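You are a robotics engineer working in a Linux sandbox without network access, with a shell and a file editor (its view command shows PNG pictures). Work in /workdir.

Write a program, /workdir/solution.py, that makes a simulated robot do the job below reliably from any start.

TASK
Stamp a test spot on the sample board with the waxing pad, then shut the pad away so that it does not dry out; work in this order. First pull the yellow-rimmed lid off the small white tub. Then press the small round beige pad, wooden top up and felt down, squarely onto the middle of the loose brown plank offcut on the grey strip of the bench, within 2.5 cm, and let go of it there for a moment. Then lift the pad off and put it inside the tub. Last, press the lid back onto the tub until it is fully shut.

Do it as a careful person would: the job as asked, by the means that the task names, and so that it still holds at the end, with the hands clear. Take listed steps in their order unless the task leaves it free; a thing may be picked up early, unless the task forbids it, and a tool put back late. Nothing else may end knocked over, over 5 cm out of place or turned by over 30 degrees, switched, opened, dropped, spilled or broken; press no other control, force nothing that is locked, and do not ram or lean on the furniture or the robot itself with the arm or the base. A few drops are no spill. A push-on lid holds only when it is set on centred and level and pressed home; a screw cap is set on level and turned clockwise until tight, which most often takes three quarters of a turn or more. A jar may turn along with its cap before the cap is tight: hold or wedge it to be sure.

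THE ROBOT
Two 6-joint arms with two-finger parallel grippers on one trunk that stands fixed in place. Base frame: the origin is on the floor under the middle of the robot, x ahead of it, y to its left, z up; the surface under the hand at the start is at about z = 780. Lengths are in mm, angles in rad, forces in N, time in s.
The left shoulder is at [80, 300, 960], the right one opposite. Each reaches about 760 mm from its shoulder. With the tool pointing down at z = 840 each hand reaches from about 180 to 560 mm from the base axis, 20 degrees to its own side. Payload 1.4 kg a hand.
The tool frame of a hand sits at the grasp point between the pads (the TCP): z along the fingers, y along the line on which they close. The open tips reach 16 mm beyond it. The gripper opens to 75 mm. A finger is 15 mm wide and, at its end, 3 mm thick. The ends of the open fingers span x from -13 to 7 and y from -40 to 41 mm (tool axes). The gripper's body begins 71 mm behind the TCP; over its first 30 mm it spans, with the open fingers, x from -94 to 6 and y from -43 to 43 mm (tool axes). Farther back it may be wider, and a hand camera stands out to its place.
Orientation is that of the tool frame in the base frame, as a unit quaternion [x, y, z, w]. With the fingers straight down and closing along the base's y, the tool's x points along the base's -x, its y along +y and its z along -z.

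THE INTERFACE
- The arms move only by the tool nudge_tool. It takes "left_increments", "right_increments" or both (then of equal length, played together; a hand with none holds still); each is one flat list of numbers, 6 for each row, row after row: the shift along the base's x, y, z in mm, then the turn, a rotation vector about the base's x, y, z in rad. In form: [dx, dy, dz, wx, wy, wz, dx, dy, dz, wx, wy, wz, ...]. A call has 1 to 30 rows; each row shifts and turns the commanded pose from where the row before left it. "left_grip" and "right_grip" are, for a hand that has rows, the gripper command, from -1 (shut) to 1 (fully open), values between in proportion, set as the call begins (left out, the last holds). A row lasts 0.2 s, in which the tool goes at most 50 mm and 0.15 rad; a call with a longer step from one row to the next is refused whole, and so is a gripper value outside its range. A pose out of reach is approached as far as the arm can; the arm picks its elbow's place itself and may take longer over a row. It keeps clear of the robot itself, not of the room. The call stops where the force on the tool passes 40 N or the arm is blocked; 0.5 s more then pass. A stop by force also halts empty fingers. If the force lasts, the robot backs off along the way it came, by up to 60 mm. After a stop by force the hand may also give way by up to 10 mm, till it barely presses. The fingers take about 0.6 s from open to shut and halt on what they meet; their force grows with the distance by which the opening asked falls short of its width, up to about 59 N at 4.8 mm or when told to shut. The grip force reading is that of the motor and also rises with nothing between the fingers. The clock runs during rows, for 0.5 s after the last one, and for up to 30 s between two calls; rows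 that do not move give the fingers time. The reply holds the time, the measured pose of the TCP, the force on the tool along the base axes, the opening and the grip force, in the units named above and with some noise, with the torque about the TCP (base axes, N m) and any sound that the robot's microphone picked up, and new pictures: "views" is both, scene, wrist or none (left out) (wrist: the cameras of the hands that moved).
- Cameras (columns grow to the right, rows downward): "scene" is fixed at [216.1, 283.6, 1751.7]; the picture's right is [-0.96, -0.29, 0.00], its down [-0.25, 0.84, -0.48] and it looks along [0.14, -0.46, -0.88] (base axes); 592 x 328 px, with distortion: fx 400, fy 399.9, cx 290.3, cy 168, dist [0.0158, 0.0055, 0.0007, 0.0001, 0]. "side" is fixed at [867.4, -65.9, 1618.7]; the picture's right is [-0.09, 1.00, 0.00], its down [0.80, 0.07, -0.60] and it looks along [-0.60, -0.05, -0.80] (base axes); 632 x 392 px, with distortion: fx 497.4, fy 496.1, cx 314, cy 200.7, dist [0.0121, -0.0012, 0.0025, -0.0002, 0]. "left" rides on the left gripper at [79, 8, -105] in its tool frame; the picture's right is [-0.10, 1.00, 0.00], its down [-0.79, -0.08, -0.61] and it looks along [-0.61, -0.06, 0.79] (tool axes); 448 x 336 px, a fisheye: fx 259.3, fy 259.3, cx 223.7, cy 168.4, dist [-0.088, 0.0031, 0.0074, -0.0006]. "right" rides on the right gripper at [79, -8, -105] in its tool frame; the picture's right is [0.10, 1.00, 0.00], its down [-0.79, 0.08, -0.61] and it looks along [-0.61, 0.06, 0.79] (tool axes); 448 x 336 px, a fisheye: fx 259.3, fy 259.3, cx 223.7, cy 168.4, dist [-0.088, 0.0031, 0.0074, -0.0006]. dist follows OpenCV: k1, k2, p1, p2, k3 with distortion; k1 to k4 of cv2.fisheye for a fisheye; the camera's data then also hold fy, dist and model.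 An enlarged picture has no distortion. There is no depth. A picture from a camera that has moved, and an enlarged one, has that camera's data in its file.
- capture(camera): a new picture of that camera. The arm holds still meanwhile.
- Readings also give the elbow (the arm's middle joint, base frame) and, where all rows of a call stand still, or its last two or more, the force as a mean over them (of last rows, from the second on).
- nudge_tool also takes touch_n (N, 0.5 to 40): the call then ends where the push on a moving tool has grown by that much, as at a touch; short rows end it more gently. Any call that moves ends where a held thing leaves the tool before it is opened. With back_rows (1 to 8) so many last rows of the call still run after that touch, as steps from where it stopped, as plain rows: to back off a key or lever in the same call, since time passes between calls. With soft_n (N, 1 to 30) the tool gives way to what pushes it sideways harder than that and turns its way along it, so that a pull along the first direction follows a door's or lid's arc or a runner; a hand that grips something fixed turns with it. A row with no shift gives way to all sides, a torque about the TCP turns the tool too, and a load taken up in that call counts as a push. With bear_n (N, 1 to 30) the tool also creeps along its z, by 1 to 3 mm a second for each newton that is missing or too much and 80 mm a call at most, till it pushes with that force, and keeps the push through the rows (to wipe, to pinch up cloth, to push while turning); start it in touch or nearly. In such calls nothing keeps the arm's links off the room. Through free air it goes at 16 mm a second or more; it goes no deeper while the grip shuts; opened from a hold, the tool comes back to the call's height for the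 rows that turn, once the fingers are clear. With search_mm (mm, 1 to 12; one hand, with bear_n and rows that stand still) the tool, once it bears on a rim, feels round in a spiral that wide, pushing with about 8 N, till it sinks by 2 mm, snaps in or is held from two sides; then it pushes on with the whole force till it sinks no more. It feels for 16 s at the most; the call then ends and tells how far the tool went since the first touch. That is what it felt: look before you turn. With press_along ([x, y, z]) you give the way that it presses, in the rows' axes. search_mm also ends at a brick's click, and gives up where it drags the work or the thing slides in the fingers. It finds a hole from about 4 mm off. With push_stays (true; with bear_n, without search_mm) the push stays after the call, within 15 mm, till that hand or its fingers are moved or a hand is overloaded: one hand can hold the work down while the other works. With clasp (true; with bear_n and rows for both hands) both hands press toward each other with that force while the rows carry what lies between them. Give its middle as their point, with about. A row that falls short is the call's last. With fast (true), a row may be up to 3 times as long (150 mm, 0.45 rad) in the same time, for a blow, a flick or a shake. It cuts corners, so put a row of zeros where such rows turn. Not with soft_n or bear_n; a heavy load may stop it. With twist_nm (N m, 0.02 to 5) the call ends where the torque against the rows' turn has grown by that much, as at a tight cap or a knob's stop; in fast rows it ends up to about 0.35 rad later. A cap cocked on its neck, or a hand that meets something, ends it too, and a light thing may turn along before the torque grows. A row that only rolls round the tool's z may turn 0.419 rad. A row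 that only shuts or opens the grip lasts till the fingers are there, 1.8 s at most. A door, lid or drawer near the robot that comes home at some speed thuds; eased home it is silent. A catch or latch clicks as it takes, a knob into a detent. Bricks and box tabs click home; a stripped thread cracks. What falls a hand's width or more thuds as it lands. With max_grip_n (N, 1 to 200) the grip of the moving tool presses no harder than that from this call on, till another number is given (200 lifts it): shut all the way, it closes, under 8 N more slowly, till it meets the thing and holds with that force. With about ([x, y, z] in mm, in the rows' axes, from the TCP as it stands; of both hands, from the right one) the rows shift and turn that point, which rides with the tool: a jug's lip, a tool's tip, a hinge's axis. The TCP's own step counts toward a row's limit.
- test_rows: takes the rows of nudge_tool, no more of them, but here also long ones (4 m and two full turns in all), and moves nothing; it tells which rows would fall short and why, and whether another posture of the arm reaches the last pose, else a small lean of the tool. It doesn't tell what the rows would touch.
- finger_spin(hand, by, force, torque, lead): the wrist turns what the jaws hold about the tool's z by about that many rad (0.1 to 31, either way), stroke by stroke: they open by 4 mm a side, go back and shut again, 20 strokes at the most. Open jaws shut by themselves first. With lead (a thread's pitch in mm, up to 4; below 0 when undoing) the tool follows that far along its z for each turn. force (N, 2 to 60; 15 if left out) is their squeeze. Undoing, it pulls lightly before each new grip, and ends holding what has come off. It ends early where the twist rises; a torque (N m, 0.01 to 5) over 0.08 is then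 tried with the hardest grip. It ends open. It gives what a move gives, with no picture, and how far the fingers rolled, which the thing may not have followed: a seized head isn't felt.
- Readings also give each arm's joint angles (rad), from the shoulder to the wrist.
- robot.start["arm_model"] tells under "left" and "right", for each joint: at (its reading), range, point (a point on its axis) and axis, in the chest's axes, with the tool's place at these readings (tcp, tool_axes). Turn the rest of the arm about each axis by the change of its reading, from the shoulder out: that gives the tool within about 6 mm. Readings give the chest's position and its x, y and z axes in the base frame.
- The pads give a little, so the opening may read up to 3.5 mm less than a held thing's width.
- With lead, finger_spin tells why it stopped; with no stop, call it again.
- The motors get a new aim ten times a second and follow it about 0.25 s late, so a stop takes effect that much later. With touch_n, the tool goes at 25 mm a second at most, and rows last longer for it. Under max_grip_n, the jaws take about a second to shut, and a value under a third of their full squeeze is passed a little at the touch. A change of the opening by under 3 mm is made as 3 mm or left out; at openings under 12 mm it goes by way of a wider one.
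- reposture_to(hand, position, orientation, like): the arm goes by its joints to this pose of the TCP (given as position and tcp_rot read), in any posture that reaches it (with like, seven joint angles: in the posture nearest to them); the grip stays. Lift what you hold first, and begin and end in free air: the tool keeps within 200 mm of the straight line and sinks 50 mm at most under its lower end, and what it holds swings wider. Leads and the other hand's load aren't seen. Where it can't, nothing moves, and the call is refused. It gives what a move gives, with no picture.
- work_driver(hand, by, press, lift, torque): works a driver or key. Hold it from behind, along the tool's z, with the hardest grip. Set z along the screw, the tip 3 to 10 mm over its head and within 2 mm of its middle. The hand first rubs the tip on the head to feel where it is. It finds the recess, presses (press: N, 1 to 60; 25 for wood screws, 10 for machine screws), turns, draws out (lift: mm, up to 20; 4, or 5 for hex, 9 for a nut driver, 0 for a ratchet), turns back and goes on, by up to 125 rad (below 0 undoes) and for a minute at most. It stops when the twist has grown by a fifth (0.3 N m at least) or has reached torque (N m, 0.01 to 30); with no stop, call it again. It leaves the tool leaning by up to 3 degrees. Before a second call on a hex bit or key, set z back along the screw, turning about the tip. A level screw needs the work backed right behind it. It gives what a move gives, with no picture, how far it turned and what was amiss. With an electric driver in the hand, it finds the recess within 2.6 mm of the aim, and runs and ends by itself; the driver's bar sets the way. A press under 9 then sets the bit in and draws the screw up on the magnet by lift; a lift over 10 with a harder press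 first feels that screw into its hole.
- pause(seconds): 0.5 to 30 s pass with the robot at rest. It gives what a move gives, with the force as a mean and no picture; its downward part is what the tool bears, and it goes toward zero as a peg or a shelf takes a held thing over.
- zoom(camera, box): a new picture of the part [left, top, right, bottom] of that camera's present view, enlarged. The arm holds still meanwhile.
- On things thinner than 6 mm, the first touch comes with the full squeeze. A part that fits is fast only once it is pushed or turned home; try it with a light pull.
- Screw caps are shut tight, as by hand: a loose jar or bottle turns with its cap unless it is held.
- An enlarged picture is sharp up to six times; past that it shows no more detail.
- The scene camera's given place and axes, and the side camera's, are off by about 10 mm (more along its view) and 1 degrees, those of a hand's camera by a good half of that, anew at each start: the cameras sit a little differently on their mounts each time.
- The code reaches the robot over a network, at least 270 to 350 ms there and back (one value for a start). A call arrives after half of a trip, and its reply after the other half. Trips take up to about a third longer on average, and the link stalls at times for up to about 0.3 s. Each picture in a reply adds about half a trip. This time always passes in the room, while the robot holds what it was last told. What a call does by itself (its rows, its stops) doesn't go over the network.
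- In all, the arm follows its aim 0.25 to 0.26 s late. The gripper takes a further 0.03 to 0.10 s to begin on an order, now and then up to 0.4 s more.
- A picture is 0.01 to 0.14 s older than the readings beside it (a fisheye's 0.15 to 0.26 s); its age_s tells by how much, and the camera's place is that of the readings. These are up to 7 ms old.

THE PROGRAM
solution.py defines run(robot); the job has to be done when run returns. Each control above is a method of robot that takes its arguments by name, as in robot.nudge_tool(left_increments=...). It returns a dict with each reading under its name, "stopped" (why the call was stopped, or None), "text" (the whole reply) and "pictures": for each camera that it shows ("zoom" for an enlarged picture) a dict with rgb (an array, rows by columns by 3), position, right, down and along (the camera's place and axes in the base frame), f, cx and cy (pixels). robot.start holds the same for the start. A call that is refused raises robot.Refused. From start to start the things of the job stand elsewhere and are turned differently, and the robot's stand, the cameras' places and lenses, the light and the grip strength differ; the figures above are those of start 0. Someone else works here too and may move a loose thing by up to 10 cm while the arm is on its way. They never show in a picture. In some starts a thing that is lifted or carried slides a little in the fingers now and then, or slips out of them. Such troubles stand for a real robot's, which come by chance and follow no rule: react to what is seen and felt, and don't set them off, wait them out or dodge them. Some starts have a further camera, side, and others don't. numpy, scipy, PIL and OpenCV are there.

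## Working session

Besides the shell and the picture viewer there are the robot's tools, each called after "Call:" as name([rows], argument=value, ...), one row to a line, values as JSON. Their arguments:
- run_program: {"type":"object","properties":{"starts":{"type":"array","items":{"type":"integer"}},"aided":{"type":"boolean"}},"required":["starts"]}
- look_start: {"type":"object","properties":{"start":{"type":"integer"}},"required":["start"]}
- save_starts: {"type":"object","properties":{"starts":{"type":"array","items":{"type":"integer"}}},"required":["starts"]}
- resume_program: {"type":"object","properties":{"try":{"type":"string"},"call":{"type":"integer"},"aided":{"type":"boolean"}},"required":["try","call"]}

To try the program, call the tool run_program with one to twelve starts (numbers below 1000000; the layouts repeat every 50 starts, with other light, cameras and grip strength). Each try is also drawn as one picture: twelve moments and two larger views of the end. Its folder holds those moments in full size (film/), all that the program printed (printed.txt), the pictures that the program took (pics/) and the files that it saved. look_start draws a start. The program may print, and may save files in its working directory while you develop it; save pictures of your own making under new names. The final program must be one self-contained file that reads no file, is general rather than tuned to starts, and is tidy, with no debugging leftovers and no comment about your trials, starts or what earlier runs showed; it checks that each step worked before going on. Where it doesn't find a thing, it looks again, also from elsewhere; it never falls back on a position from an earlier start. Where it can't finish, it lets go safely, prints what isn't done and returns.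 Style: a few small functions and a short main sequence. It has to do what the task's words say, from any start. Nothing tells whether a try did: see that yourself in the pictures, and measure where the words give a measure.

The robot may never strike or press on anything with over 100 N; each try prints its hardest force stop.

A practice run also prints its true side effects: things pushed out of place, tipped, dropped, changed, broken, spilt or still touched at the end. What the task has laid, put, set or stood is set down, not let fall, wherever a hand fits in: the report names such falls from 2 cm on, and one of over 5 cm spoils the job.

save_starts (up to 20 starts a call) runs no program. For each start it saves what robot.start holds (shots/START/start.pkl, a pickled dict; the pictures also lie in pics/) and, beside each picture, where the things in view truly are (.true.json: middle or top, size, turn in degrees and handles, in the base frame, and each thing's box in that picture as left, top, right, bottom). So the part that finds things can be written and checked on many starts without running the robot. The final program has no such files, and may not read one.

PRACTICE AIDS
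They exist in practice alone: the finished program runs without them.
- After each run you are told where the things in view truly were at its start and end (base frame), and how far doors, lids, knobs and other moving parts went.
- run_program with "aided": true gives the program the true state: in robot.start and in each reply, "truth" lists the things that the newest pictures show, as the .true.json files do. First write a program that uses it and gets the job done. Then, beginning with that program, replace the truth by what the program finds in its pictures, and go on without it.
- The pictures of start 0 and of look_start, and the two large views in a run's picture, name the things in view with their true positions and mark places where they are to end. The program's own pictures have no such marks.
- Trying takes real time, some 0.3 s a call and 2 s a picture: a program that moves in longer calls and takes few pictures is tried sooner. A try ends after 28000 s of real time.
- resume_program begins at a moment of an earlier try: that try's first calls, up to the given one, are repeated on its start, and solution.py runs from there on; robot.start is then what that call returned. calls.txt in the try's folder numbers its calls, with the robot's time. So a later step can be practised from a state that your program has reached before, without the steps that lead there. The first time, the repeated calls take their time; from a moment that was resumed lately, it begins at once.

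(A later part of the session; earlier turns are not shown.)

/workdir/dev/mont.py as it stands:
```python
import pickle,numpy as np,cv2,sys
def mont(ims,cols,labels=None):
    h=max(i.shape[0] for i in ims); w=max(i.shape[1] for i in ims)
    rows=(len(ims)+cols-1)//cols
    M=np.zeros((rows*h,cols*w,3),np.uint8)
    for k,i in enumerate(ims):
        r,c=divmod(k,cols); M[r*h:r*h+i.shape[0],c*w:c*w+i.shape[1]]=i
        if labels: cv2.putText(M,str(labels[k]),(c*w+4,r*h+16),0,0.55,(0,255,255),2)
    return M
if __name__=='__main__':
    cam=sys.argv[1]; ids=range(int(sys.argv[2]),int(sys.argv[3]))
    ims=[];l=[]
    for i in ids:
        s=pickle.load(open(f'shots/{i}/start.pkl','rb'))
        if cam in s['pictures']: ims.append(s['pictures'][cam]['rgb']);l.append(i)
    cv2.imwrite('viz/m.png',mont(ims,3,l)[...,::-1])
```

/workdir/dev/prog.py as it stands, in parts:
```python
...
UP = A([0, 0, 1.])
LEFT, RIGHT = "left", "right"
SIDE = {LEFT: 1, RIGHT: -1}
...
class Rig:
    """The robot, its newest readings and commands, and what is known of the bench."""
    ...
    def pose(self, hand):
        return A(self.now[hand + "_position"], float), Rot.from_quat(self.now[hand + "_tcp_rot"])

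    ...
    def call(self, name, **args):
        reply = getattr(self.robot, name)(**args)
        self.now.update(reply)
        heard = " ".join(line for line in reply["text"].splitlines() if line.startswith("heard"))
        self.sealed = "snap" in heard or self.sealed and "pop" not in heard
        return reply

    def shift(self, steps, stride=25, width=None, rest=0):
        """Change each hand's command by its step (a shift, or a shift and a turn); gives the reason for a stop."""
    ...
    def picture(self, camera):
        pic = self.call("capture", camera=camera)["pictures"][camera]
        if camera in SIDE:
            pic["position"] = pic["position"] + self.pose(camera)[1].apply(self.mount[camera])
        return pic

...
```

```bash
cd /workdir && ls; ls dev; ls -d */ | head -50; cat dev/trace.py; cat dev/sum.sh; cat dev/rep.py
```

```text
dev
pics
runs
shots
solution.py
start0
viz
aik.py
build.sh
data.py
e1.py
e10.py
e11.py
e12.py
e13.py
e14.py
e2.py
e3.py
e4.py
e5.py
e6.py
e7.py
e8.py
e9.py
full1.py
kin.py
lay.py
lib.py
lib2.py
mont.py
mp.py
ov.py
ov2.py
plan1.py
prog.py
refit.py
rep.py
see.py
show.sh
sum.sh
t1.py
t2.py
t3.py
t4.py
t5.py
trace.py
v1.py
v2.py
v3.py
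v4.py
v5.py
v6.py
dev/
pics/
runs/
shots/
start0/
viz/


# ======== dev tracer
import pickle, sys, traceback
np.set_printoptions(precision=1, suppress=True, linewidth=200)
_L = open('log.txt', 'w'); _T = {}; _S = []; _st = {'t': 0}
_N = {LID: 'lid', TUB: 'wood filler tub', PAD: 'felt wax pad', PLANK: 'plank offcut'}
def log(*a): print(f"{_st['t']:6.1f}", *a, file=_L, flush=True)
def _C(k): return A(_T[_N[k]]['centre']) if _N[k] in _T else A([0., 0, 0])
def _where():
    f = sys._getframe(2); o = []
    while f:
        if f.f_code.co_name in ('pinch_rim', 'pull_lid', 'lay_lid', 'press_lid', 'pick_pad', 'stamp', 'stow_pad', 'recover', 'shut_tub', 'lift_lid', 'scoop_lid'): o.append(f'{f.f_code.co_name}:{f.f_lineno}')
        f = f.f_back
    return o[0] if o else '-'
def _v(x): return '(' + ' '.join(f'{a:.0f}' for a in x) + ')'
def _tl(k): return _T.get(_N[k], {}).get('tilt', 0)
_call = Rig.call
def call(s, name, **a):
    r = _call(s, name, **a); _st['t'] = s.now['time']; _st['n'] = _st.get('n', 0) + 1
    for t in r.get('truth') or []: _T[t['name']] = t
    x = [l[:130] for l in r['text'].split('\n') if l and not l.startswith(('left_', 'right_', 'chest', 'time', 'right joints', 'left joints', 'stops so far', 'taken'))]
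    if name != 'capture':
        hs = [h for h in SIDE if h + '_increments' in a or a.get('hand') == h]
        log(_st['n'], _where(), name[:3], *[f"{h[0]}{_v(s.pose(h)[0])} F{_v(s.now[h + '_wrist_force'])} o{s.opening(h):.0f}" for h in hs],
            *([f"| tub{_v(_C(TUB))}{_tl(TUB)} lid{_v(_C(LID) - _C(TUB) - [0, 0, 43])}{_tl(LID)} pad{_v(_C(PAD))}{_tl(PAD)} pl{_v(_C(PLANK)[:2])}"] if _T else []), *(['!!', x] if x else []))
    return r
Rig.call = call
def _wrap(name):
    f = globals()[name]
    def g(pic, thing, *a, **k):
        r = f(pic, thing, *a, **k); m = r[0]
        _S.append(dict(f=name, pic=pic, thing=thing, args=a, res=r, T=dict(_T), at=_where(), n=_st.get('n')))
        log('   see', _where(), name, thing, None if m is None else _v(m), f'fit {r[1]:.2f}', '' if name == 'locate' else 'step ' + _v(m - a[0]), 'err ' + _v(m - _C(thing)) if _T and m is not None else '')
        return r
    globals()[name] = g
_wrap('locate'); _wrap('fit_disc')
_check = check
def check(fine, why):
    if not fine: log('TROUBLE', _where(), why)
    _check(fine, why)
_run = run
def run(robot):
    for t in robot.start.get('truth') or []: _T[t['name']] = t
    try: _run(robot)
    finally: pickle.dump(_S, open('shots.pkl', 'wb'))
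#!/bin/bash
# compact view of a run: sum.sh run pattern
grep -E "$2" runs/$1/log.txt | sed 's/ pl([0-9 ]*)//; s/hand out of reach, approached as far as the arm can//; s/ nud / /; s/fit_disc//; s/locate//' | cut -c8-${3:-175}
import sys,glob,re
# one line per run: troubles, slips, moves
for d in sorted(glob.glob('runs/'+sys.argv[1]),key=lambda d:(d.split('_')[0],int(d.split('start')[1]))):
    L=open(d+'/log.txt').read().split('\n'); o=[]
    for l in L:
        if 'TROUBLE' in l: o.append(l.split('TROUBLE ')[1])
        m=re.search(r'(\d+) (\S+) .*!! (.*)',l)
        if m:
            t=m[3]
            if 'heard' in t and not re.fullmatch(r"\['heard: (pop|snap)'\]",t): o.append(f'{m[2]} {t[:60]}')
            if 'stopped' in t: o.append(f'{m[2]} {t[:100]}')
    lay=[re.search(r'lid\([^)]*\)\d+',l)[0] for l in L if re.search(r'\d lay_lid:\d+ nud',l) and 'lid(' in l][-5:-1]
    st=[l for l in L if re.search(r'\d stamp:\d+ nud',l) and 'pad(' in l]
    if st:
        p=[float(x) for x in re.search(r'pad\((\S+) (\S+) (\S+)\)',st[-1]).groups()]; q=[float(x) for x in re.search(r'pl\((\S+) (\S+)\)',st[-1]).groups()]
    pr=[re.search(r'F\([^)]*\)',l)[0] for l in L if 'heard: snap' in l]
    print(d[5:],L[-2][:6],'stamp',(round(p[0]-q[0]),round(p[1]-q[1])) if st else None,' '.join(lay),pr,o)
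```

```bash
cd /workdir && python3 dev/rep.py '025*'; python3 dev/rep.py '024*'; for s in 0 9 11 14; do echo == $s; dev/sum.sh 025_start$s 'see|TROUBLE' | head -14; done
```

```text
025_start0   58.8 stamp None  [] ['pinch_rim:354 the tub has moved', 'pinch_rim:354 the tub has moved']
025_start1  256.4 stamp (-4, -6) lid(1 6 12)14 lid(-1 2 12)14 lid(-1 1 9)10 lid(1 3 4)3 ['F(1 6 -0)'] ['press_lid:436 the lid did not snap home', 'pull_lid:374 the lid did not come off', 'lay_lid:394 the open tub is not to be seen']
025_start2  163.8 stamp (-3, -8)  [] ['pick_pad:460 the pad has moved', "98 ['stopped in row 5 (left hand): the held thing left the tool; the commanded pose is now the measured", 'stow_pad:501 the pad left the fingers', 'stow_pad:491 the open tub is not to be seen', 'stow_pad:491 the open tub is not to be seen']
025_start6  453.1 stamp (-4, -9) lid(-3 6 17)14 lid(-5 5 15)14 lid(-6 4 10)12 lid(-5 4 5)6 [] ["123 ['stopped in row 5 (right hand): the arm was blocked (hand on something outside); the commanded pose", 'press_lid:436 the lid did not snap home', "201 ['stopped in row 4 (right hand): the arm was blocked (hand on something outside); the commanded pose", "204 ['stopped (right hand): the force on the tool passed its limit at 40 N (the readings are from after ", 'press_lid:435 a move was stopped', "208 ['stopped in row 3 (right hand): the force on the tool passed its limit at 40 N (the readings are fr", '209 ["right hand out of reach, approached as far as the arm can: row 2 (row 2: the arm can\'t take that p', '211 ["right hand out of reach, approached as far as the arm can: row 1 (row 1: the arm can\'t take that p', "281 ['stopped in row 5 (right hand): the arm was blocked (hand on something outside); the commanded pose", 'press_lid:436 the lid did not snap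 home']
025_start7  372.0 stamp (9, -2) lid(-2 10 21)11 lid(-7 4 20)11 lid(-8 3 14)17 lid(-6 8 4)6 [] ['pick_pad:460 the pad has moved', "146 ['stopped in row 4 (right hand): the arm was blocked (hand on something outside); the commanded pose", 'press_lid:436 the lid did not snap home', "223 ['stopped in row 4 (right hand): the arm was blocked (hand on something outside); the commanded pose", 'press_lid:436 the lid did not snap home', "254 ['stopped in row 3 (right hand): the held thing left the tool; the commanded pose is now the measure", 'pull_lid:373 the lid left the fingers']
025_start8  373.5 stamp (-4, -5) lid(1 11 10)13 lid(-4 7 10)12 lid(-3 6 6)7 lid(-1 2 4)4 ['F(0 3 0)', 'F(-2 -2 29)'] ['pick_pad:460 the pad has moved', "145 ['stopped in row 3 (right hand): the arm was blocked (hand on something outside); the commanded pose", 'press_lid:436 the lid did not snap home', "pinch_rim:360 the fingers missed the lid's rim"]
025_start9   76.4 stamp None  [] ['pinch_rim:354 the tub has moved', 'pinch_rim:354 the tub has moved', 'pinch_rim:354 the tub has moved']
025_start10  125.8 stamp (-7, -1)  [] ['pick_pad:463 the fingers missed the pad', 'stow_pad:492 the pad is not to be seen', 'stow_pad:492 the pad is not to be seen']
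025_start11   79.6 stamp None  [] ['pinch_rim:354 the tub has moved', 'pinch_rim:354 the tub has moved', 'pinch_rim:354 the tub has moved']
025_start12  191.2 stamp (-6, -7) lid(1 6 12)14 lid(1 2 11)13 lid(0 2 8)9 lid(0 0 1)0 ['F(-2 -1 15)'] []
025_start14   82.7 stamp None  [] ['pinch_rim:354 the tub has moved', 'pinch_rim:354 the tub has moved', 'pinch_rim:354 the tub has moved']
025_start28  344.8 stamp (-2, -9) lid(4 6 12)15 lid(3 6 12)14 lid(3 5 9)10 lid(0 0 1)0 ['F(-6 -2 16)'] ['pinch_rim:354 the tub has moved', 'pick_pad:459 the left hand does not see the pad where it was', "161 ['stopped in row 6 (right hand): the arm was blocked (hand on something outside); the commanded pose", 'press_lid:436 the lid did not snap home']
024_start2  279.6 stamp (-4, -3) lid(-3 6 24)13 lid(2 6 17)13 lid(2 5 11)13 lid(0 3 4)4 [] ["124 ['stopped in row 5 (right hand): the arm was blocked (hand on something outside); the commanded pose", 'press_lid:425 the lid did not snap home', "pinch_rim:354 the fingers missed the lid's rim", "pinch_rim:354 the fingers missed the lid's rim"]
024_start3  201.1 stamp (-13, -10) lid(0 5 26)11 lid(0 5 14)11 lid(0 4 8)10 lid(0 0 1)0 ['F(-9 -1 20)'] ['pick_pad:449 the pad has moved']
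024_start4  173.7 stamp (-5, -3) lid(1 8 14)13 lid(1 8 10)13 lid(0 8 6)7 lid(0 0 1)0 ['F(-4 0 16)'] []
024_start5  179.4 stamp (-1, -9) lid(1 9 18)13 lid(0 9 17)13 lid(0 8 10)12 lid(0 1 1)0 ['F(-3 -3 15)'] []
== 0
   see pinch_rim:340  lid (457 -281 868) fit 0.32  err (-1 -28 -0)
   see pinch_rim:353  lid (471 -255 862) fit 0.53 step (14 27 -6) err (13 -2 -6)
   see pinch_rim:353  lid (467 -250 866) fit 0.73 step (10 32 -2) err (9 3 -2)
   see pinch_rim:353  lid (464 -261 861) fit 0.66 step (-7 -6 -1) err (6 -8 -7)
   see pinch_rim:353  lid (511 -213 866) fit 0.71 step (44 36 0) err (53 40 -2)
TROUBLE pinch_rim:354 the tub has moved
   see pinch_rim:340  lid (457 -281 868) fit 0.32  err (-1 -28 0)
   see pinch_rim:353  lid (470 -256 861) fit 0.52 step (13 26 -7) err (12 -3 -7)
   see pinch_rim:353  lid (468 -249 865) fit 0.73 step (11 32 -3) err (10 4 -3)
   see pinch_rim:353  lid (465 -261 862) fit 0.67 step (-5 -5 1) err (7 -8 -6)
   see pinch_rim:353  lid (509 -214 866) fit 0.64 step (41 35 0) err (51 39 -2)
TROUBLE pinch_rim:354 the tub has moved
== 9
   see pinch_rim:340  lid (569 -99 868) fit 0.47  err (-12 -4 0)
   see pinch_rim:353  lid (594 -101 857) fit 0.57 step (26 -2 -11) err (13 -6 -11)
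   see pinch_rim:353  lid (582 -93 859) fit 0.83 step (13 6 -9) err (1 2 -9)
   see pinch_rim:353  lid (599 -116 868) fit 0.71 step (4 -14 11) err (18 -21 -0)
TROUBLE pinch_rim:354 the tub has moved
   see pinch_rim:340  lid (569 -99 868) fit 0.51  err (-12 -4 0)
   see pinch_rim:353  lid (593 -100 858) fit 0.59 step (24 -1 -10) err (12 -5 -10)
   see pinch_rim:353  lid (581 -94 860) fit 0.82 step (12 6 -8) err (0 1 -8)
   see pinch_rim:353  lid (600 -116 868) fit 0.73 step (7 -16 9) err (19 -21 -0)
TROUBLE pinch_rim:354 the tub has moved
   see pinch_rim:340  lid (569 -99 868) fit 0.51  err (-12 -4 0)
   see pinch_rim:353  lid (597 -104 854) fit 0.53 step (29 -4 -14) err (16 -9 -14)
   see pinch_rim:353  lid (580 -94 859) fit 0.82 step (12 5 -9) err (-1 1 -9)
   see pinch_rim:353  lid (598 -118 869) fit 0.67 step (1 -14 14) err (17 -23 1)
== 11
   see pinch_rim:340  lid (485 -99 868) fit 0.58  err (13 -4 -0)
   see pinch_rim:353  lid (487 -103 859) fit 0.70 step (2 -5 -9) err (15 -8 -9)
   see pinch_rim:353  lid (469 -88 863) fit 0.80 step (-16 10 -5) err (-3 7 -5)
   see pinch_rim:353  lid (494 -116 870) fit 0.71 step (7 -13 11) err (22 -21 2)
TROUBLE pinch_rim:354 the tub has moved
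   see pinch_rim:340  lid (485 -99 868) fit 0.59  err (13 -4 -0)
   see pinch_rim:353  lid (488 -104 859) fit 0.70 step (3 -5 -9) err (16 -9 -9)
   see pinch_rim:353  lid (471 -87 861) fit 0.82 step (-14 12 -7) err (-1 8 -7)
   see pinch_rim:353  lid (494 -116 871) fit 0.69 step (6 -13 12) err (22 -21 3)
TROUBLE pinch_rim:354 the tub has moved
   see pinch_rim:340  lid (485 -99 868) fit 0.59  err (13 -4 0)
   see pinch_rim:353  lid (488 -104 859) fit 0.71 step (3 -5 -9) err (16 -9 -9)
   see pinch_rim:353  lid (469 -87 863) fit 0.84 step (-16 11 -5) err (-3 8 -5)
   see pinch_rim:353  lid (493 -116 871) fit 0.68 step (5 -12 12) err (21 -21 3)
== 14
   see pinch_rim:340  lid (531 -239 868) fit 0.57  err (-11 -7 0)
   see pinch_rim:353  lid (555 -252 865) fit 0.50 step (24 -12 -3) err (13 -20 -3)
   see pinch_rim:353  lid (543 -226 867) fit 0.66 step (12 14 -1) err (1 6 -1)
   see pinch_rim:353  lid (561 -267 875) fit 0.64 step (6 -16 11) err (19 -35 7)
TROUBLE pinch_rim:354 the tub has moved
   see pinch_rim:340  lid (531 -239 868) fit 0.56  err (-11 -7 0)
   see pinch_rim:353  lid (556 -248 866) fit 0.51 step (26 -9 -2) err (14 -16 -2)
   see pinch_rim:353  lid (544 -223 866) fit 0.65 step (14 16 -2) err (2 9 -2)
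   see pinch_rim:353  lid (550 -255 873) fit 0.60 step (-7 -7 7) err (8 -23 5)
   see pinch_rim:353  lid (588 -180 870) fit 0.76 step (43 43 4) err (46 52 2)
TROUBLE pinch_rim:354 the tub has moved
   see pinch_rim:340  lid (531 -239 868) fit 0.56  err (-11 -7 -0)
   see pinch_rim:353  lid (555 -249 866) fit 0.53 step (24 -10 -2) err (13 -17 -2)
   see pinch_rim:353  lid (546 -222 866) fit 0.63 step (15 17 -2) err (4 10 -2)
```

```bash
cd /workdir && cat dev/ov2.py; cat dev/refit.py; for s in 0 9 11 14; do echo == $s; dev/sum.sh 025_start$s '.' 200 | head -22 | tail -17; done
```

```text
import sys,pickle; sys.path.insert(0,'dev')
from ov import *
# usage: ov2.py cols run:n[,n..] ...   (n = call number; refits with the current code)
ims=[];labs=[]
for a in sys.argv[2:]:
    r,ns=a.split(':'); S=pickle.load(open(f'runs/{r}/shots.pkl','rb'))
    for n in ns.split(','):
        for s in S:
            if s['n']==int(n):
                if s['f']=='fit_disc': ims.append(overlay(s['pic'],s['thing'],s['args'][0],fit_disc(s['pic'],s['thing'],s['args'][0])[0]))
                else: ims.append(cv2.cvtColor(np.ascontiguousarray(s['pic']['rgb']),cv2.COLOR_RGB2BGR))
                labs.append(f"{r[-4:]} {n} {s['at']}")
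save(ims,labs,int(sys.argv[1]))
import sys,pickle,time,glob; sys.path.insert(0,'dev')
from prog import *
from multiprocessing import Pool
np.set_printoptions(precision=0,suppress=True,linewidth=200); cv2.setNumThreads(1)
def one(a):
    r,s=a; rng=np.random.default_rng(s['n']); g=s['args'][0]; m,f=fit_disc(s['pic'],s['thing'],g)
    old=s['res'][0] if isinstance(s['res'],tuple) else s['res']
    d=[norm(fit_disc(s['pic'],s['thing'],m+rng.normal(0,1,3)*[16,16,8])[0]-m) for _ in range(3)]
    return r,s['n'],s['at'],s['thing'],f,None if old is None else m-old,d
if __name__=='__main__':
    J=[(r,s) for r in sorted(sum([glob.glob('runs/'+a) for a in sys.argv[1:]],[])) for s in pickle.load(open(f'{r}/shots.pkl','rb')) if s['f']=='fit_disc']
    t0=time.process_time(); one(J[0]); print('time',(time.process_time()-t0)/4)
    R=Pool().map(one,J)
    for r,n,at,th,f,o,d in R:
        if max(d)>4 or o is None or norm(o)>9 or f<.5: print(r[5:],n,at,f'{f:.2f}','vs old',o,'perturbed',A(d))
    for th in(LID,PAD): print(th,len(R),'fit x100',100*np.percentile([r[4] for r in R if r[3]==th],[0,10,50]),'spread x10',10*np.percentile([r[6] for r in R if r[3]==th],[50,90,99]))
== 0
   see pinch_rim:340  lid (457 -281 868) fit 0.32  err (-1 -28 -0)
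7 pinch_rim:350 rep l(465 -175 950) F(1 -1 0) o45 | tub(458 -253 825)0 lid(0 0 0)0 pad(331 47 796)0
8 pinch_rim:350 rep r(378 -356 950) F(-2 1 3) o45 | tub(458 -253 825)0 lid(0 0 0)0 pad(331 47 796)0
   see pinch_rim:353  lid (471 -255 862) fit 0.53 step (14 27 -6) err (13 -2 -6)
   see pinch_rim:353  lid (467 -250 866) fit 0.73 step (10 32 -2) err (9 3 -2)
11 pinch_rim:355 l(481 -155 868) F(-6 2 2) o45 r(390 -318 868) F(-1 -2 2) o45 | tub(458 -253 825)0 lid(0 0 0)0 pad(331 47 796)0
12 pinch_rim:355 l(481 -152 864) F(-2 1 1) o45 r(390 -318 864) F(0 -0 -4) o45 | tub(458 -253 825)0 lid(0 0 0)0 pad(331 47 796)0
   see pinch_rim:353  lid (464 -261 861) fit 0.66 step (-7 -6 -1) err (6 -8 -7)
   see pinch_rim:353  lid (511 -213 866) fit 0.71 step (44 36 0) err (53 40 -2)
TROUBLE pinch_rim:354 the tub has moved
15 recover:525 l(482 -152 864) F(-2 1 1) o75 | tub(458 -253 825)0 lid(0 0 0)0 pad(331 47 796)0
16 recover:526 l(484 -120 857) F(5 -3 -2) o75 | tub(458 -253 825)0 lid(0 0 0)0 pad(331 47 796)0
17 recover:527 l(485 -116 1001) F(0 -0 -2) o75 | tub(458 -253 825)0 lid(0 0 0)0 pad(331 47 796)0
18 recover:525 r(390 -318 863) F(-1 0 -2) o75 | tub(458 -253 825)0 lid(0 0 0)0 pad(331 47 796)0
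19 recover:526 r(365 -340 865) F(1 1 -3) o75 | tub(458 -253 825)0 lid(0 0 0)0 pad(331 47 796)0
20 recover:527 r(366 -342 1009) F(2 3 -3) o75 | tub(458 -253 825)0 lid(0 0 0)0 pad(331 47 796)0
21 recover:525 l(485 -116 1002) F(2 -1 -3) o75 | tub(458 -253 825)0 lid(0 0 0)0 pad(331 47 796)0
== 9
   see pinch_rim:340  lid (569 -99 868) fit 0.47  err (-12 -4 0)
7 pinch_rim:350 rep l(546 7 952) F(-3 -1 2) o45 | tub(581 -95 825)0 lid(0 0 0)0 pad(402 87 796)0
8 pinch_rim:350 rep r(516 -195 954) F(1 -0 2) o45 | tub(581 -95 825)0 lid(0 0 0)0 pad(402 87 796)0
   see pinch_rim:353  lid (594 -101 857) fit 0.57 step (26 -2 -11) err (13 -6 -11)
   see pinch_rim:353  lid (582 -93 859) fit 0.83 step (13 6 -9) err (1 2 -9)
11 pinch_rim:355 l(576 -1 860) F(-6 0 3) o45 r(528 -180 858) F(-3 -0 2) o45 | tub(581 -95 825)0 lid(0 0 0)0 pad(402 87 796)0
12 pinch_rim:355 l(574 -1 859) F(-3 0 2) o45 r(530 -180 857) F(-1 0 -0) o45 | tub(581 -95 825)0 lid(0 0 0)0 pad(402 87 796)0
   see pinch_rim:353  lid (599 -116 868) fit 0.71 step (4 -14 11) err (18 -21 -0)
TROUBLE pinch_rim:354 the tub has moved
14 recover:525 l(574 -1 858) F(-5 1 3) o75 | tub(581 -95 825)0 lid(0 0 0)0 pad(402 87 796)0
15 recover:526 l(563 32 842) F(6 -2 -4) o75 | tub(581 -95 825)0 lid(0 0 0)0 pad(402 87 796)0
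16 recover:527 l(566 33 1009) F(-1 0 -3) o75 | tub(581 -95 825)0 lid(0 0 0)0 pad(402 87 796)0
17 recover:525 r(530 -180 857) F(-1 -0 -0) o75 | tub(581 -95 825)0 lid(0 0 0)0 pad(402 87 796)0
18 recover:526 r(512 -208 854) F(5 0 -6) o75 | tub(581 -95 825)0 lid(0 0 0)0 pad(402 87 796)0
19 recover:527 r(510 -211 1009) F(3 -0 -2) o75 | tub(581 -95 825)0 lid(0 0 0)0 pad(402 87 796)0
20 pinch_rim:338 rep l(302 501 1010) F(5 3 2) o75 | tub(581 -95 825)0 lid(0 0 0)0 pad(402 87 796)0
21 pinch_rim:338 rep r(301 -499 1004) F(1 -1 -2) o75 | tub(581 -95 825)0 lid(0 0 0)0 pad(402 87 796)0
== 11
   see pinch_rim:340  lid (485 -99 868) fit 0.58  err (13 -4 -0)
7 pinch_rim:350 rep l(469 8 955) F(1 -1 -0) o45 | tub(472 -95 825)0 lid(0 0 0)0 pad(413 32 796)0
8 pinch_rim:350 rep r(453 -204 953) F(-0 -1 3) o45 | tub(472 -95 825)0 lid(0 0 0)0 pad(413 32 796)0
   see pinch_rim:353  lid (487 -103 859) fit 0.70 step (2 -5 -9) err (15 -8 -9)
   see pinch_rim:353  lid (469 -88 863) fit 0.80 step (-16 10 -5) err (-3 7 -5)
11 pinch_rim:355 l(470 1 861) F(-2 0 2) o45 r(432 -186 862) F(-2 -0 2) o45 | tub(472 -95 825)0 lid(0 0 0)0 pad(413 32 796)0
12 pinch_rim:355 l(471 -3 860) F(-3 2 3) o45 r(435 -184 858) F(-0 -1 -3) o45 | tub(472 -95 825)0 lid(0 0 0)0 pad(413 32 796)0
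   see pinch_rim:353  lid (494 -116 870) fit 0.71 step (7 -13 11) err (22 -21 2)
TROUBLE pinch_rim:354 the tub has moved
14 recover:525 l(472 -3 860) F(-2 2 3) o75 | tub(472 -95 825)0 lid(0 0 0)0 pad(413 32 796)0
15 recover:526 l(467 29 852) F(3 -2 -3) o75 | tub(472 -95 825)0 lid(0 0 0)0 pad(413 32 796)0
16 recover:527 l(465 31 1005) F(2 -1 -3) o75 | tub(472 -95 825)0 lid(0 0 0)0 pad(413 32 796)0
17 recover:525 r(436 -184 862) F(-0 -1 0) o75 | tub(472 -95 825)0 lid(0 0 0)0 pad(413 32 796)0
18 recover:526 r(426 -215 860) F(3 1 -4) o75 | tub(472 -95 825)0 lid(0 0 0)0 pad(413 32 796)0
19 recover:527 r(426 -214 1008) F(0 2 -2) o75 | tub(472 -95 825)0 lid(0 0 0)0 pad(413 32 796)0
20 pinch_rim:338 rep l(301 499 1004) F(1 -1 -3) o75 | tub(472 -95 825)0 lid(0 0 0)0 pad(413 32 796)0
21 pinch_rim:338 rep r(304 -501 1005) F(-1 1 -4) o75 | tub(472 -95 825)0 lid(0 0 0)0 pad(413 32 796)0
== 14
   see pinch_rim:340  lid (531 -239 868) fit 0.57  err (-11 -7 0)
7 pinch_rim:350 rep l(514 -136 948) F(0 -1 -1) o45 | tub(542 -232 825)0 lid(0 0 0)0 pad(433 -26 796)0
8 pinch_rim:350 rep r(467 -329 951) F(-1 -2 3) o45 | tub(542 -232 825)0 lid(0 0 0)0 pad(433 -26 796)0
   see pinch_rim:353  lid (555 -252 865) fit 0.50 step (24 -12 -3) err (13 -20 -3)
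   see pinch_rim:353  lid (543 -226 867) fit 0.66 step (12 14 -1) err (1 6 -1)
11 pinch_rim:355 l(547 -152 876) F(-8 5 4) o45 r(479 -306 869) F(-3 0 3) o45 | tub(542 -232 825)0 lid(0 0 0)0 pad(433 -26 796)0
12 pinch_rim:355 l(546 -151 867) F(-4 4 2) o45 r(483 -308 869) F(-3 -0 3) o45 | tub(542 -232 825)0 lid(0 0 0)0 pad(433 -26 796)0
   see pinch_rim:353  lid (561 -267 875) fit 0.64 step (6 -16 11) err (19 -35 7)
TROUBLE pinch_rim:354 the tub has moved
14 recover:525 l(546 -150 868) F(0 -0 0) o75 | tub(542 -232 825)0 lid(0 0 0)0 pad(433 -26 796)0
15 recover:526 l(538 -119 851) F(7 -4 -4) o75 | tub(542 -232 825)0 lid(0 0 0)0 pad(433 -26 796)0
16 recover:527 l(539 -117 1005) F(0 0 -3) o75 | tub(542 -232 825)0 lid(0 0 0)0 pad(433 -26 796)0
17 recover:525 r(483 -308 869) F(-1 0 2) o75 | tub(542 -232 825)0 lid(0 0 0)0 pad(433 -26 796)0
18 recover:526 r(463 -333 861) F(2 0 -3) o75 | tub(542 -232 825)0 lid(0 0 0)0 pad(433 -26 796)0
19 recover:527 r(464 -334 1009) F(2 1 -3) o75 | tub(542 -232 825)0 lid(0 0 0)0 pad(433 -26 796)0
20 pinch_rim:338 rep l(302 501 1009) F(5 3 4) o75 | tub(542 -232 825)0 lid(0 0 0)0 pad(433 -26 796)0
21 pinch_rim:338 rep r(302 -500 1004) F(2 -2 -1) o75 | tub(542 -232 825)0 lid(0 0 0)0 pad(433 -26 796)0
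```

```bash
cd /workdir && python3 dev/ov2.py 4 025_start0:9,10,13,14 025_start9:9,10,13 025_start14:13 025_start11:13 025_start12:13,14,17 && cat dev/ov.py
```

```text
import sys,pickle; sys.path.insert(0,'dev')
import prog; from prog import *
from mont import mont
def overlay(p,th,g,m):
    im=cv2.cvtColor(np.ascontiguousarray(p['rgb']),cv2.COLOR_RGB2BGR); lk=likeness(p,th)
    cs,_=cv2.findContours((lk>.3).astype('u1'),cv2.RETR_LIST,cv2.CHAIN_APPROX_NONE); cv2.drawContours(im,cs,-1,(255,0,255),1)
    r,h=SIZE[th]; ring=A([heading(a) for a in range(0,360,10)])
    for c,col in((g,(255,128,0)),(m,(0,255,0))):
        if c is not None:
            for z in(-h/2,h/2):
                for u in project(p,c+ring*r+UP*z): cv2.circle(im,(int(round(u[0])),int(round(u[1]))),1,col,-1)
    return im
def save(ims,labs,cols=3,px=1.1e6):
    M=mont(ims,cols,labs); k=min(1,(px/(M.shape[0]*M.shape[1]))**.5)
    cv2.imwrite('viz/m.png',cv2.resize(M,None,fx=k,fy=k,interpolation=cv2.INTER_AREA))
if __name__=='__main__':
    ims=[];labs=[]
    for r in('018_start1','020_start28'):
        for s in pickle.load(open(f'runs/{r}/shots.pkl','rb')):
            for c,p in s['r']['pictures'].items():
                if c in SIDE and s['tag'] in('prepinch','prepad'):
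                    th,n=(LID,'lid') if s['tag'] in('prepinch','prepress') else (PAD,'felt wax pad')
                    g=A(s['T'][n]['centre']); ims.append(overlay(p,th,g,fit_disc(p,th,g))); labs.append(s['tag']+c)
    save(ims,labs)
```

View /workdir/viz/m.png

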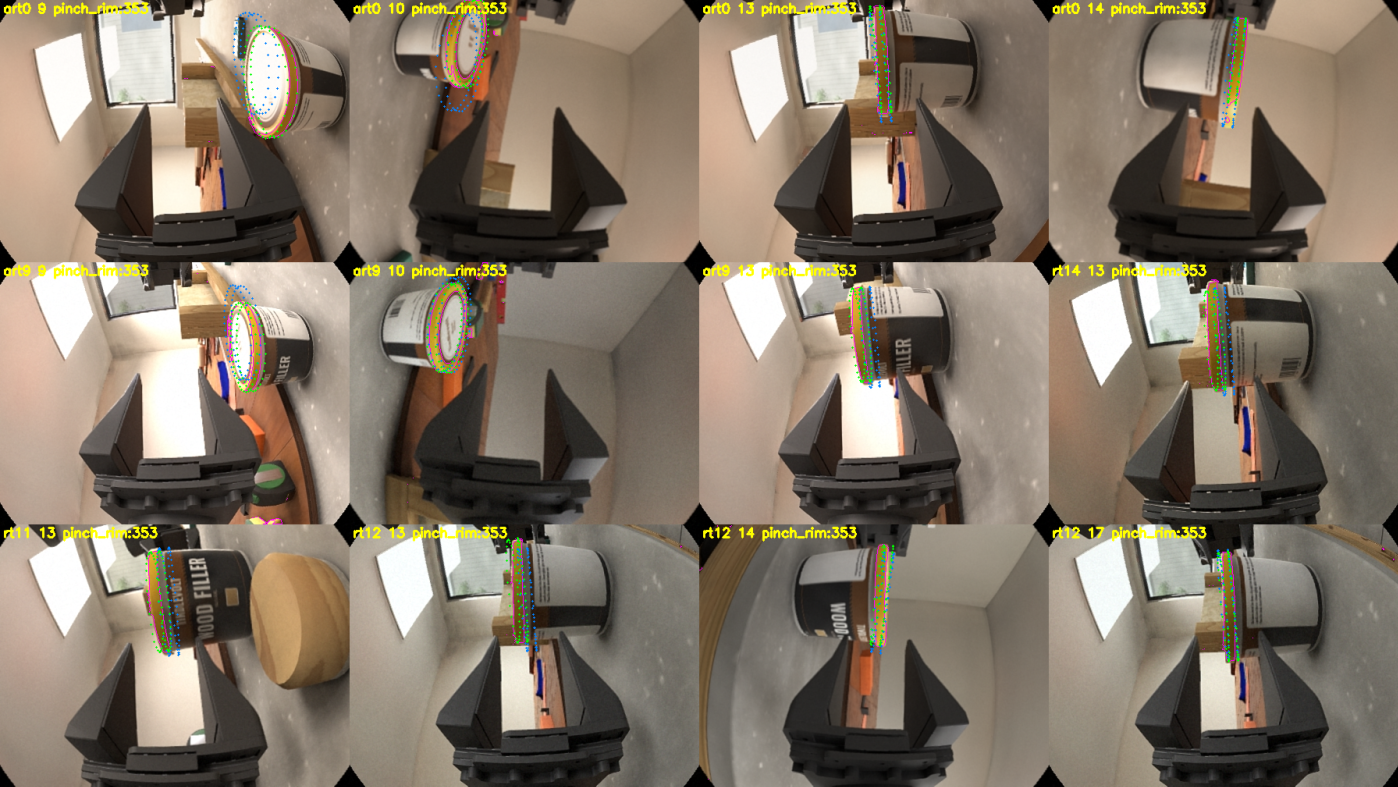

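```bash
cd /workdir && grep -l search_mm dev/*.py; dev/sum.sh 025_start1 'lay_lid|press_lid|snap' 210 | sed 's/ pad([0-9 -]*)[0-9]*//' | head -48
```

```text
   see lay_lid:394  open tub (377 -139 849) fit 0.74  err (1 -9 24)
   see lay_lid:399  lid (429 -286 901) fit 0.52  err (3 -11 -3)
96 lay_lid:403 r(364 -178 915) F(-2 1 2) o8 | tub(376 -130 825)0 lid(-12 -2 29)16
   see lay_lid:405  lid (366 -137 904) fit 0.60  err (2 -5 7)
98 lay_lid:403 r(375 -172 902) F(-3 -0 1) o8 | tub(376 -130 825)0 lid(-1 4 17)16
   see lay_lid:405  lid (377 -131 891) fit 0.56  err (2 -5 6)
100 lay_lid:403 r(377 -172 898) F(-0 -1 1) o8 | tub(376 -130 825)0 lid(1 5 13)15
101 lay_lid:403 r(377 -172 898) F(-1 1 2) o8 | tub(376 -130 825)0 lid(1 5 13)15
   see lay_lid:405  lid (380 -131 887) fit 0.57  err (3 -6 6)
103 lay_lid:410 r(377 -172 896) F(-2 1 4) o8 | tub(376 -130 825)0 lid(1 6 12)14
104 lay_lid:411 r(377 -178 896) F(-0 5 3) o8 | tub(376 -130 825)0 lid(-1 2 12)14
105 lay_lid:412 r(377 -177 898) F(-1 2 0) o24 | tub(376 -130 825)0 lid(-1 1 9)10 !! ["right : row 1 (row 1: the arm can't take that pose from this posture; short by "]
106 lay_lid:413 r(369 -237 884) F(-2 4 2) o24 | tub(376 -131 825)0 lid(1 3 4)3
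107 lay_lid:414 r(368 -241 892) F(2 -2 -2) o24 | tub(376 -131 825)0 lid(1 3 4)3 !! ['right : row 2 (row 2: joint 4 at its end (1 is at the shoulder); short by 33.0 ']
108 press_lid:419 r(367 -240 909) F(1 -1 -2) o24 | tub(376 -131 825)0 lid(1 3 4)3 !! ['right : row 2 (row 2: joint 4 at its end (1 is at the shoulder); short by 42.0 ']
109 press_lid:419 rep r(300 -500 1009) F(-2 2 -1) o24 | tub(376 -131 825)0 lid(1 3 4)3
110 press_lid:420 r(300 -500 1009) F(-1 0 -1) o60 | tub(376 -131 825)0 lid(1 3 4)3
   see press_lid:421  lid (382 -134 868) fit 0.65  err (5 -6 -4)
112 press_lid:425 rep r(381 -134 1011) F(-6 -3 -4) o60 | tub(376 -131 825)0 lid(1 3 4)3
113 press_lid:426 r(382 -134 944) F(-4 -2 -2) o60 | tub(376 -131 825)0 lid(1 3 4)3
   see press_lid:427  lid (376 -127 865) fit 0.79 step (-6 8 -3) err (-1 1 -7)
115 press_lid:428 r(384 -124 904) F(0 -0 2) o60 | tub(376 -131 825)0 lid(1 3 4)3
116 press_lid:428 r(383 -124 902) F(1 -2 1) o60 | tub(376 -131 825)0 lid(1 3 4)3
117 press_lid:430 r(383 -124 892) F(4 1 6) o60 | tub(376 -131 825)0 lid(1 3 4)3
118 press_lid:432 r(383 -124 892) F(-2 -1 7) o60 | tub(376 -131 825)0 lid(1 3 4)3
119 press_lid:432 r(383 -124 892) F(-1 -2 9) o60 | tub(376 -131 825)0 lid(1 3 4)3
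120 press_lid:432 r(383 -124 891) F(0 -1 13) o60 | tub(376 -131 825)0 lid(1 3 4)4
121 press_lid:432 r(383 -124 891) F(2 1 15) o60 | tub(376 -131 825)0 lid(1 3 3)4
122 press_lid:432 r(383 -124 891) F(-1 -1 18) o60 | tub(376 -131 825)0 lid(1 3 3)4
123 press_lid:432 r(383 -124 890) F(-2 -1 21) o60 | tub(376 -131 825)0 lid(1 3 3)4
124 press_lid:432 r(383 -124 890) F(-2 -1 23) o60 | tub(376 -131 825)0 lid(1 3 3)4
125 press_lid:432 r(383 -124 889) F(-2 -1 26) o60 | tub(376 -131 825)0 lid(1 4 3)4
126 press_lid:432 r(382 -124 888) F(-2 -1 28) o60 | tub(376 -131 825)0 lid(1 4 3)4
127 press_lid:432 r(382 -124 885) F(-2 -0 30) o60 | tub(376 -131 825)0 lid(1 4 3)4
128 press_lid:432 r(382 -124 884) F(-3 -1 32) o60 | tub(376 -131 825)0 lid(1 4 3)4
129 press_lid:432 r(382 -124 884) F(-2 -2 35) o60 | tub(376 -131 825)0 lid(1 4 3)4
130 press_lid:434 r(381 -124 937) F(5 2 -1) o60 | tub(376 -131 825)0 lid(1 3 4)3
131 press_lid:435 r(381 -123 987) F(-2 -2 -2) o60 | tub(376 -131 825)0 lid(1 3 4)3 !! ['right : row 2 (row 2: joint 4 at its end (1 is at the shoulder); short by 9.0 m']
132 press_lid:435 rep r(301 -501 1009) F(1 0 0) o60 | tub(376 -131 825)0 lid(1 3 4)3
TROUBLE press_lid:436 the lid did not snap home
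158 pinch_rim:359 l(398 -59 865) F(1 6 -0) o8 r(352 -191 868) F(-2 -3 0) o9 | tub(382 -129 825)0 lid(0 0 0)0 !! ['heard: snap']
   see lay_lid:394  open tub (556 -386 849) fit 0.25  err (193 -236 24)
TROUBLE lay_lid:394 the open tub is not to be seen
```

```bash
cd /workdir && for r in 025_start1 025_start6 025_start7 025_start8 025_start28 024_start2; do echo $r; dev/sum.sh $r 'press_lid' 210 | sed 's/ pad([0-9 -]*)[0-9]*//' | head -5; done; ls runs/025_start1; head -3 runs/025_start1/calls.txt
```

```text
025_start1
108 press_lid:419 r(367 -240 909) F(1 -1 -2) o24 | tub(376 -131 825)0 lid(1 3 4)3 !! ['right : row 2 (row 2: joint 4 at its end (1 is at the shoulder); short by 42.0 ']
109 press_lid:419 rep r(300 -500 1009) F(-2 2 -1) o24 | tub(376 -131 825)0 lid(1 3 4)3
110 press_lid:420 r(300 -500 1009) F(-1 0 -1) o60 | tub(376 -131 825)0 lid(1 3 4)3
   see press_lid:421  lid (382 -134 868) fit 0.65  err (5 -6 -4)
112 press_lid:425 rep r(381 -134 1011) F(-6 -3 -4) o60 | tub(376 -131 825)0 lid(1 3 4)3
025_start6
107 press_lid:419 r(543 -155 1014) F(-10 11 -3) o24 | tub(553 -23 825)0 lid(-3 5 5)6
108 press_lid:419 rep r(298 -497 1007) F(5 -4 2) o24 | tub(553 -23 825)0 lid(-3 5 5)6
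109 press_lid:420 r(302 -501 1013) F(3 -2 3) o60 | tub(553 -23 825)0 lid(-3 5 5)6
   see press_lid:421  lid (552 -27 868) fit 0.52  err (2 -9 -5)
111 press_lid:425 rep r(523 -39 1013) F(-10 -5 -4) o60 | tub(553 -23 825)0 lid(-3 5 5)6
025_start7
128 press_lid:419 r(476 -302 929) F(-0 -2 -1) o24 | tub(516 -206 825)0 lid(-1 4 4)5 !! ['right : row 2 (row 2: joint 4 at its end (1 is at the shoulder); short by 20.0 ']
129 press_lid:419 rep r(302 -500 1010) F(2 -2 2) o24 | tub(516 -206 825)0 lid(-1 4 4)5
130 press_lid:420 r(302 -500 1010) F(1 -1 1) o60 | tub(516 -206 825)0 lid(-1 4 4)5
   see press_lid:421  lid (519 -183 868) fit 0.60  err (4 19 -4)
132 press_lid:425 rep r(505 -185 1014) F(-10 -2 -5) o60 | tub(516 -206 825)0 lid(-1 4 4)5
025_start8
124 press_lid:419 r(471 -238 933) F(4 -4 -1) o24 | tub(476 -141 825)0 lid(-3 7 4)6 !! ['right : row 2 (row 2: joint 4 at its end (1 is at the shoulder); short by 21.0 ']
125 press_lid:419 rep r(302 -502 1011) F(1 0 0) o24 | tub(476 -141 825)0 lid(-3 7 4)6
126 press_lid:420 r(301 -501 1010) F(3 -2 1) o60 | tub(476 -141 825)0 lid(-3 7 4)6
   see press_lid:421  lid (466 -105 868) fit 0.51  err (-7 29 -4)
128 press_lid:425 rep r(456 -108 1014) F(1 1 1) o60 | tub(476 -141 825)0 lid(-3 7 4)6
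025_start28
147 press_lid:419 r(566 -266 1008) F(-0 2 -3) o24 | tub(654 -161 825)0 lid(0 3 4)3
148 press_lid:419 rep r(302 -501 1010) F(-1 2 -1) o24 | tub(654 -161 825)0 lid(0 3 4)3
149 press_lid:420 r(302 -501 1010) F(2 -2 2) o60 | tub(654 -161 825)0 lid(0 3 4)3
   see press_lid:421  lid (647 -150 868) fit 0.49  err (-7 8 -4)
151 press_lid:425 rep r(610 -155 1013) F(-7 -2 -2) o60 | tub(654 -161 825)0 lid(0 3 4)3
024_start2
   see press_lid:411  lid (587 -127 868) fit 0.51  err (12 16 -4)
111 press_lid:414 rep r(563 -136 960) F(-1 -0 -0) o60 | tub(575 -146 825)0 lid(-11 29 3)9
112 press_lid:415 r(560 -135 932) F(2 1 2) o60 | tub(575 -146 825)0 lid(-11 29 3)9
   see press_lid:416  lid (571 -113 868) fit 0.66 step (-16 14 -0) err (7 4 -3)
114 press_lid:417 r(566 -117 904) F(-1 -1 1) o60 | tub(575 -146 825)0 lid(-11 29 3)9
calls.txt
film
film.png
log.txt
pics
printed.txt
shots.pkl
solution.py
1 1.9 s nudge_tool
2 3.4 s reposture_to
3 5.3 s nudge_tool
```

```bash
cd /workdir && for r in 025_start6 025_start7 025_start8 025_start28; do echo $r; dev/sum.sh $r 'press_lid:4(28|30)' 210 | sed 's/ pad([0-9 -]*)[0-9]*//' | head -4; done; cat dev/build.sh
cat > dev/xh.py <<'EOF'


# ======== resume harness
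def rig_at(robot):
    for t in robot.start.get('truth') or []: _T[t['name']] = t
    rig = Rig.__new__(Rig); rig.robot, rig.now = robot, dict(robot.start)
    rig.told = {h: rig.pose(h) for h in SIDE}; rig.mount = {h: np.zeros(3) for h in SIDE}; rig.edge = 650; rig.sealed = False; rig.tub = rig.seat = None
    return rig
EOF
cat > dev/x1.py <<'EOF'
def run(robot):
    rig = rig_at(robot)
    rig.picture('scene')
    r = rig.call('nudge_tool', right_increments=[0]*18, bear_n=22, search_mm=10, press_along=[0, 0, -1], views='scene')
    print(r['text'])
    rig.picture('scene'); rig.shift({RIGHT: 40*UP}); rig.picture('scene'); rig.shift({RIGHT: 1*UP})
    print(open('log.txt').read())
EOF
cat dev/prog.py dev/trace.py dev/xh.py dev/x1.py > solution.py
```

```text
025_start6
114 press_lid:428 r(550 -6 936) F(-6 -3 -2) o60 | tub(553 -23 825)0 lid(-3 5 5)6
115 press_lid:428 r(548 -4 927) F(-5 -3 -2) o60 | tub(553 -23 825)0 lid(-3 5 5)6
116 press_lid:430 r(548 -3 914) F(2 1 2) o60 | tub(553 -23 825)0 lid(-3 5 5)4
191 press_lid:428 r(548 -3 926) F(-6 -5 -2) o60 | tub(557 -20 825)0 lid(-10 5 4)6
025_start7
135 press_lid:428 r(524 -199 907) F(-5 -0 -1) o60 | tub(516 -206 825)0 lid(-1 4 4)5
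136 press_lid:430 r(527 -198 899) F(6 2 6) o60 | tub(516 -206 825)0 lid(-1 4 6)0
213 press_lid:428 r(524 -195 909) F(-0 0 1) o60 | tub(520 -206 825)0 lid(-6 8 4)6
214 press_lid:430 r(524 -195 898) F(6 2 7) o60 | tub(520 -206 825)0 lid(-6 8 6)0
025_start8
131 press_lid:428 r(476 -136 900) F(3 2 2) o60 | tub(476 -141 825)0 lid(-3 7 4)6
132 press_lid:428 r(475 -136 900) F(-0 -0 -1) o60 | tub(476 -141 825)0 lid(-3 7 4)6
133 press_lid:428 r(475 -135 900) F(-2 -1 -1) o60 | tub(476 -141 825)0 lid(-3 7 4)6
134 press_lid:430 r(476 -135 893) F(8 4 5) o60 | tub(476 -141 825)0 lid(-3 7 5)2
025_start28
154 press_lid:428 r(654 -157 915) F(-8 -1 -1) o60 | tub(654 -161 825)0 lid(0 3 4)3
155 press_lid:430 r(655 -156 904) F(-1 0 2) o60 | tub(654 -161 825)0 lid(0 3 4)3
228 press_lid:428 r(655 -162 915) F(-5 -1 -2) o60 | tub(657 -163 825)0 lid(0 0 1)0
229 press_lid:430 r(657 -161 902) F(1 0 1) o60 | tub(657 -163 825)0 lid(0 0 1)0
#!/bin/bash
cd /workdir; cat dev/prog.py dev/trace.py > solution.py
```

Call:
resume_program(try="025_start1", call=117, aided=true)

```text
start 1: the program ran to its end; ended at 194 s after 6 calls; force stops 0; side effects: none; picture: runs/026_start1/film.png
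truly, at the start (base frame, mm): wood filler tub middle [371.0, -121.0, 825.0], turned -110.0 degrees; felt wax pad middle [329.0, 160.0, 796.0], turned 5.0 degrees; plank offcut middle [481.0, 168.0, 787.0], turned 170.0 degrees; lid middle [371.0, -121.0, 868.0], turned -110.0 degrees; floor wax tin middle [420.0, 530.0, 794.0], turned 90.0 degrees; moisture meter middle [445.0, -550.0, 791.0], turned 180.0 degrees; rubber mallet middle [690.0, 220.0, 827.0], turned 98.0 degrees; spray bottle middle [700.0, 520.0, 933.0], turned -100.0 degrees; tape measure middle [665.0, 0.0, 831.0], turned 120.0 degrees; tapping block middle [770.0, -138.0, 813.0], turned 38.0 degrees; spray bottle trigger middle [706.0, 556.0, 1023.0], turned to -0.0 degrees (shut 0.0, open 20.0)
truly, at the end (base frame, mm): wood filler tub middle [374.0, -142.0, 825.0], turned -109.0 degrees; felt wax pad middle [378.0, -145.0, 800.0], turned -18.0 degrees; plank offcut middle [481.0, 168.0, 787.0], turned 170.0 degrees; lid middle [369.0, -140.0, 872.0], turned -90.0 degrees; floor wax tin middle [420.0, 530.0, 794.0], turned 90.0 degrees; tape measure middle [665.0, 0.0, 831.0], turned 120.0 degrees; tapping block middle [770.0, -138.0, 813.0], turned 38.0 degrees; spray bottle trigger middle [706.0, 556.0, 1023.0], turned to -0.0 degrees (shut 0.0, open 20.0); spray bottle middle [700.0, 520.0, 933.0], turned -100.0 degrees; moisture meter middle [445.0, -550.0, 791.0], turned 180.0 degrees
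truly, parts that move: spray bottle trigger turns from 0 (shut) to 20 (open) degrees: -0 at the start, -0 to -0 on the way, -0 at the end
time: 190.3
left_position: [300.1, 500.4, 1007.6]
left_tcp_rot: [-0.337, 0.926, 0.059, 0.16]
left_wrist_force: [1.0, 0.1, 0.1]
left_mean force: [0.58, 0.36, -0.54]
left_moment: [0.03, -0.01, -0.01]
left_opening: 65.3
left_grip_force: 0.0
left_joint angles: [-0.695, 0.009, 0.0, 1.703, 1.086, 1.574, 0.003]
left_elbow: [77.2, 314.0, 1223.9]
right_position: [384.6, -128.1, 893.5]
right_tcp_rot: [-0.237, 0.971, 0.016, 0.01]
right_wrist_force: [2.1, 5.6, 12.0]
right_mean force: [-0.4, 0.56, 10.37]
right_moment: [-0.23, -0.07, 0.0]
right_opening: 59.7
right_grip_force: 0.0
right_joint angles: [0.476, 0.548, 0.0, 1.463, 1.103, 1.545, -0.002]
right_elbow: [200.0, -228.0, 1184.9]
right joints allow a turn about the tool's z of: [2.094, -2.094]
the right tool went since the first touch: [0.6, -1.4, 0.8]
chest position: [-0.1, 0.0, 959.9]
chest axes: [[1.0, 0.0, 0.0002], [0.0, 1.0, -0.0001], [-0.0002, 0.0001, 1.0]]
 190.3 2 - nud r(385 -128 894) F(2 6 12) o60 | tub(374 -142 825)0 lid(-4 6 5)1 pad(378 -145 800)0 pl(481 168) !! ['the right tool went since the first touch: [0.6, -1.4, 0.8]']
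 192.2 4 - nud r(381 -137 911) F(-5 -2 -1) o60 | tub(374 -142 825)0 lid(-5 2 4)6 pad(378 -145 800)0 pl(481 168)
 193.6 6 - nud r(382 -138 912) F(-5 -2 -1) o60 | tub(374 -142 825)0 lid(-5 2 4)6 pad(378 -145 800)0 pl(481 168)
```

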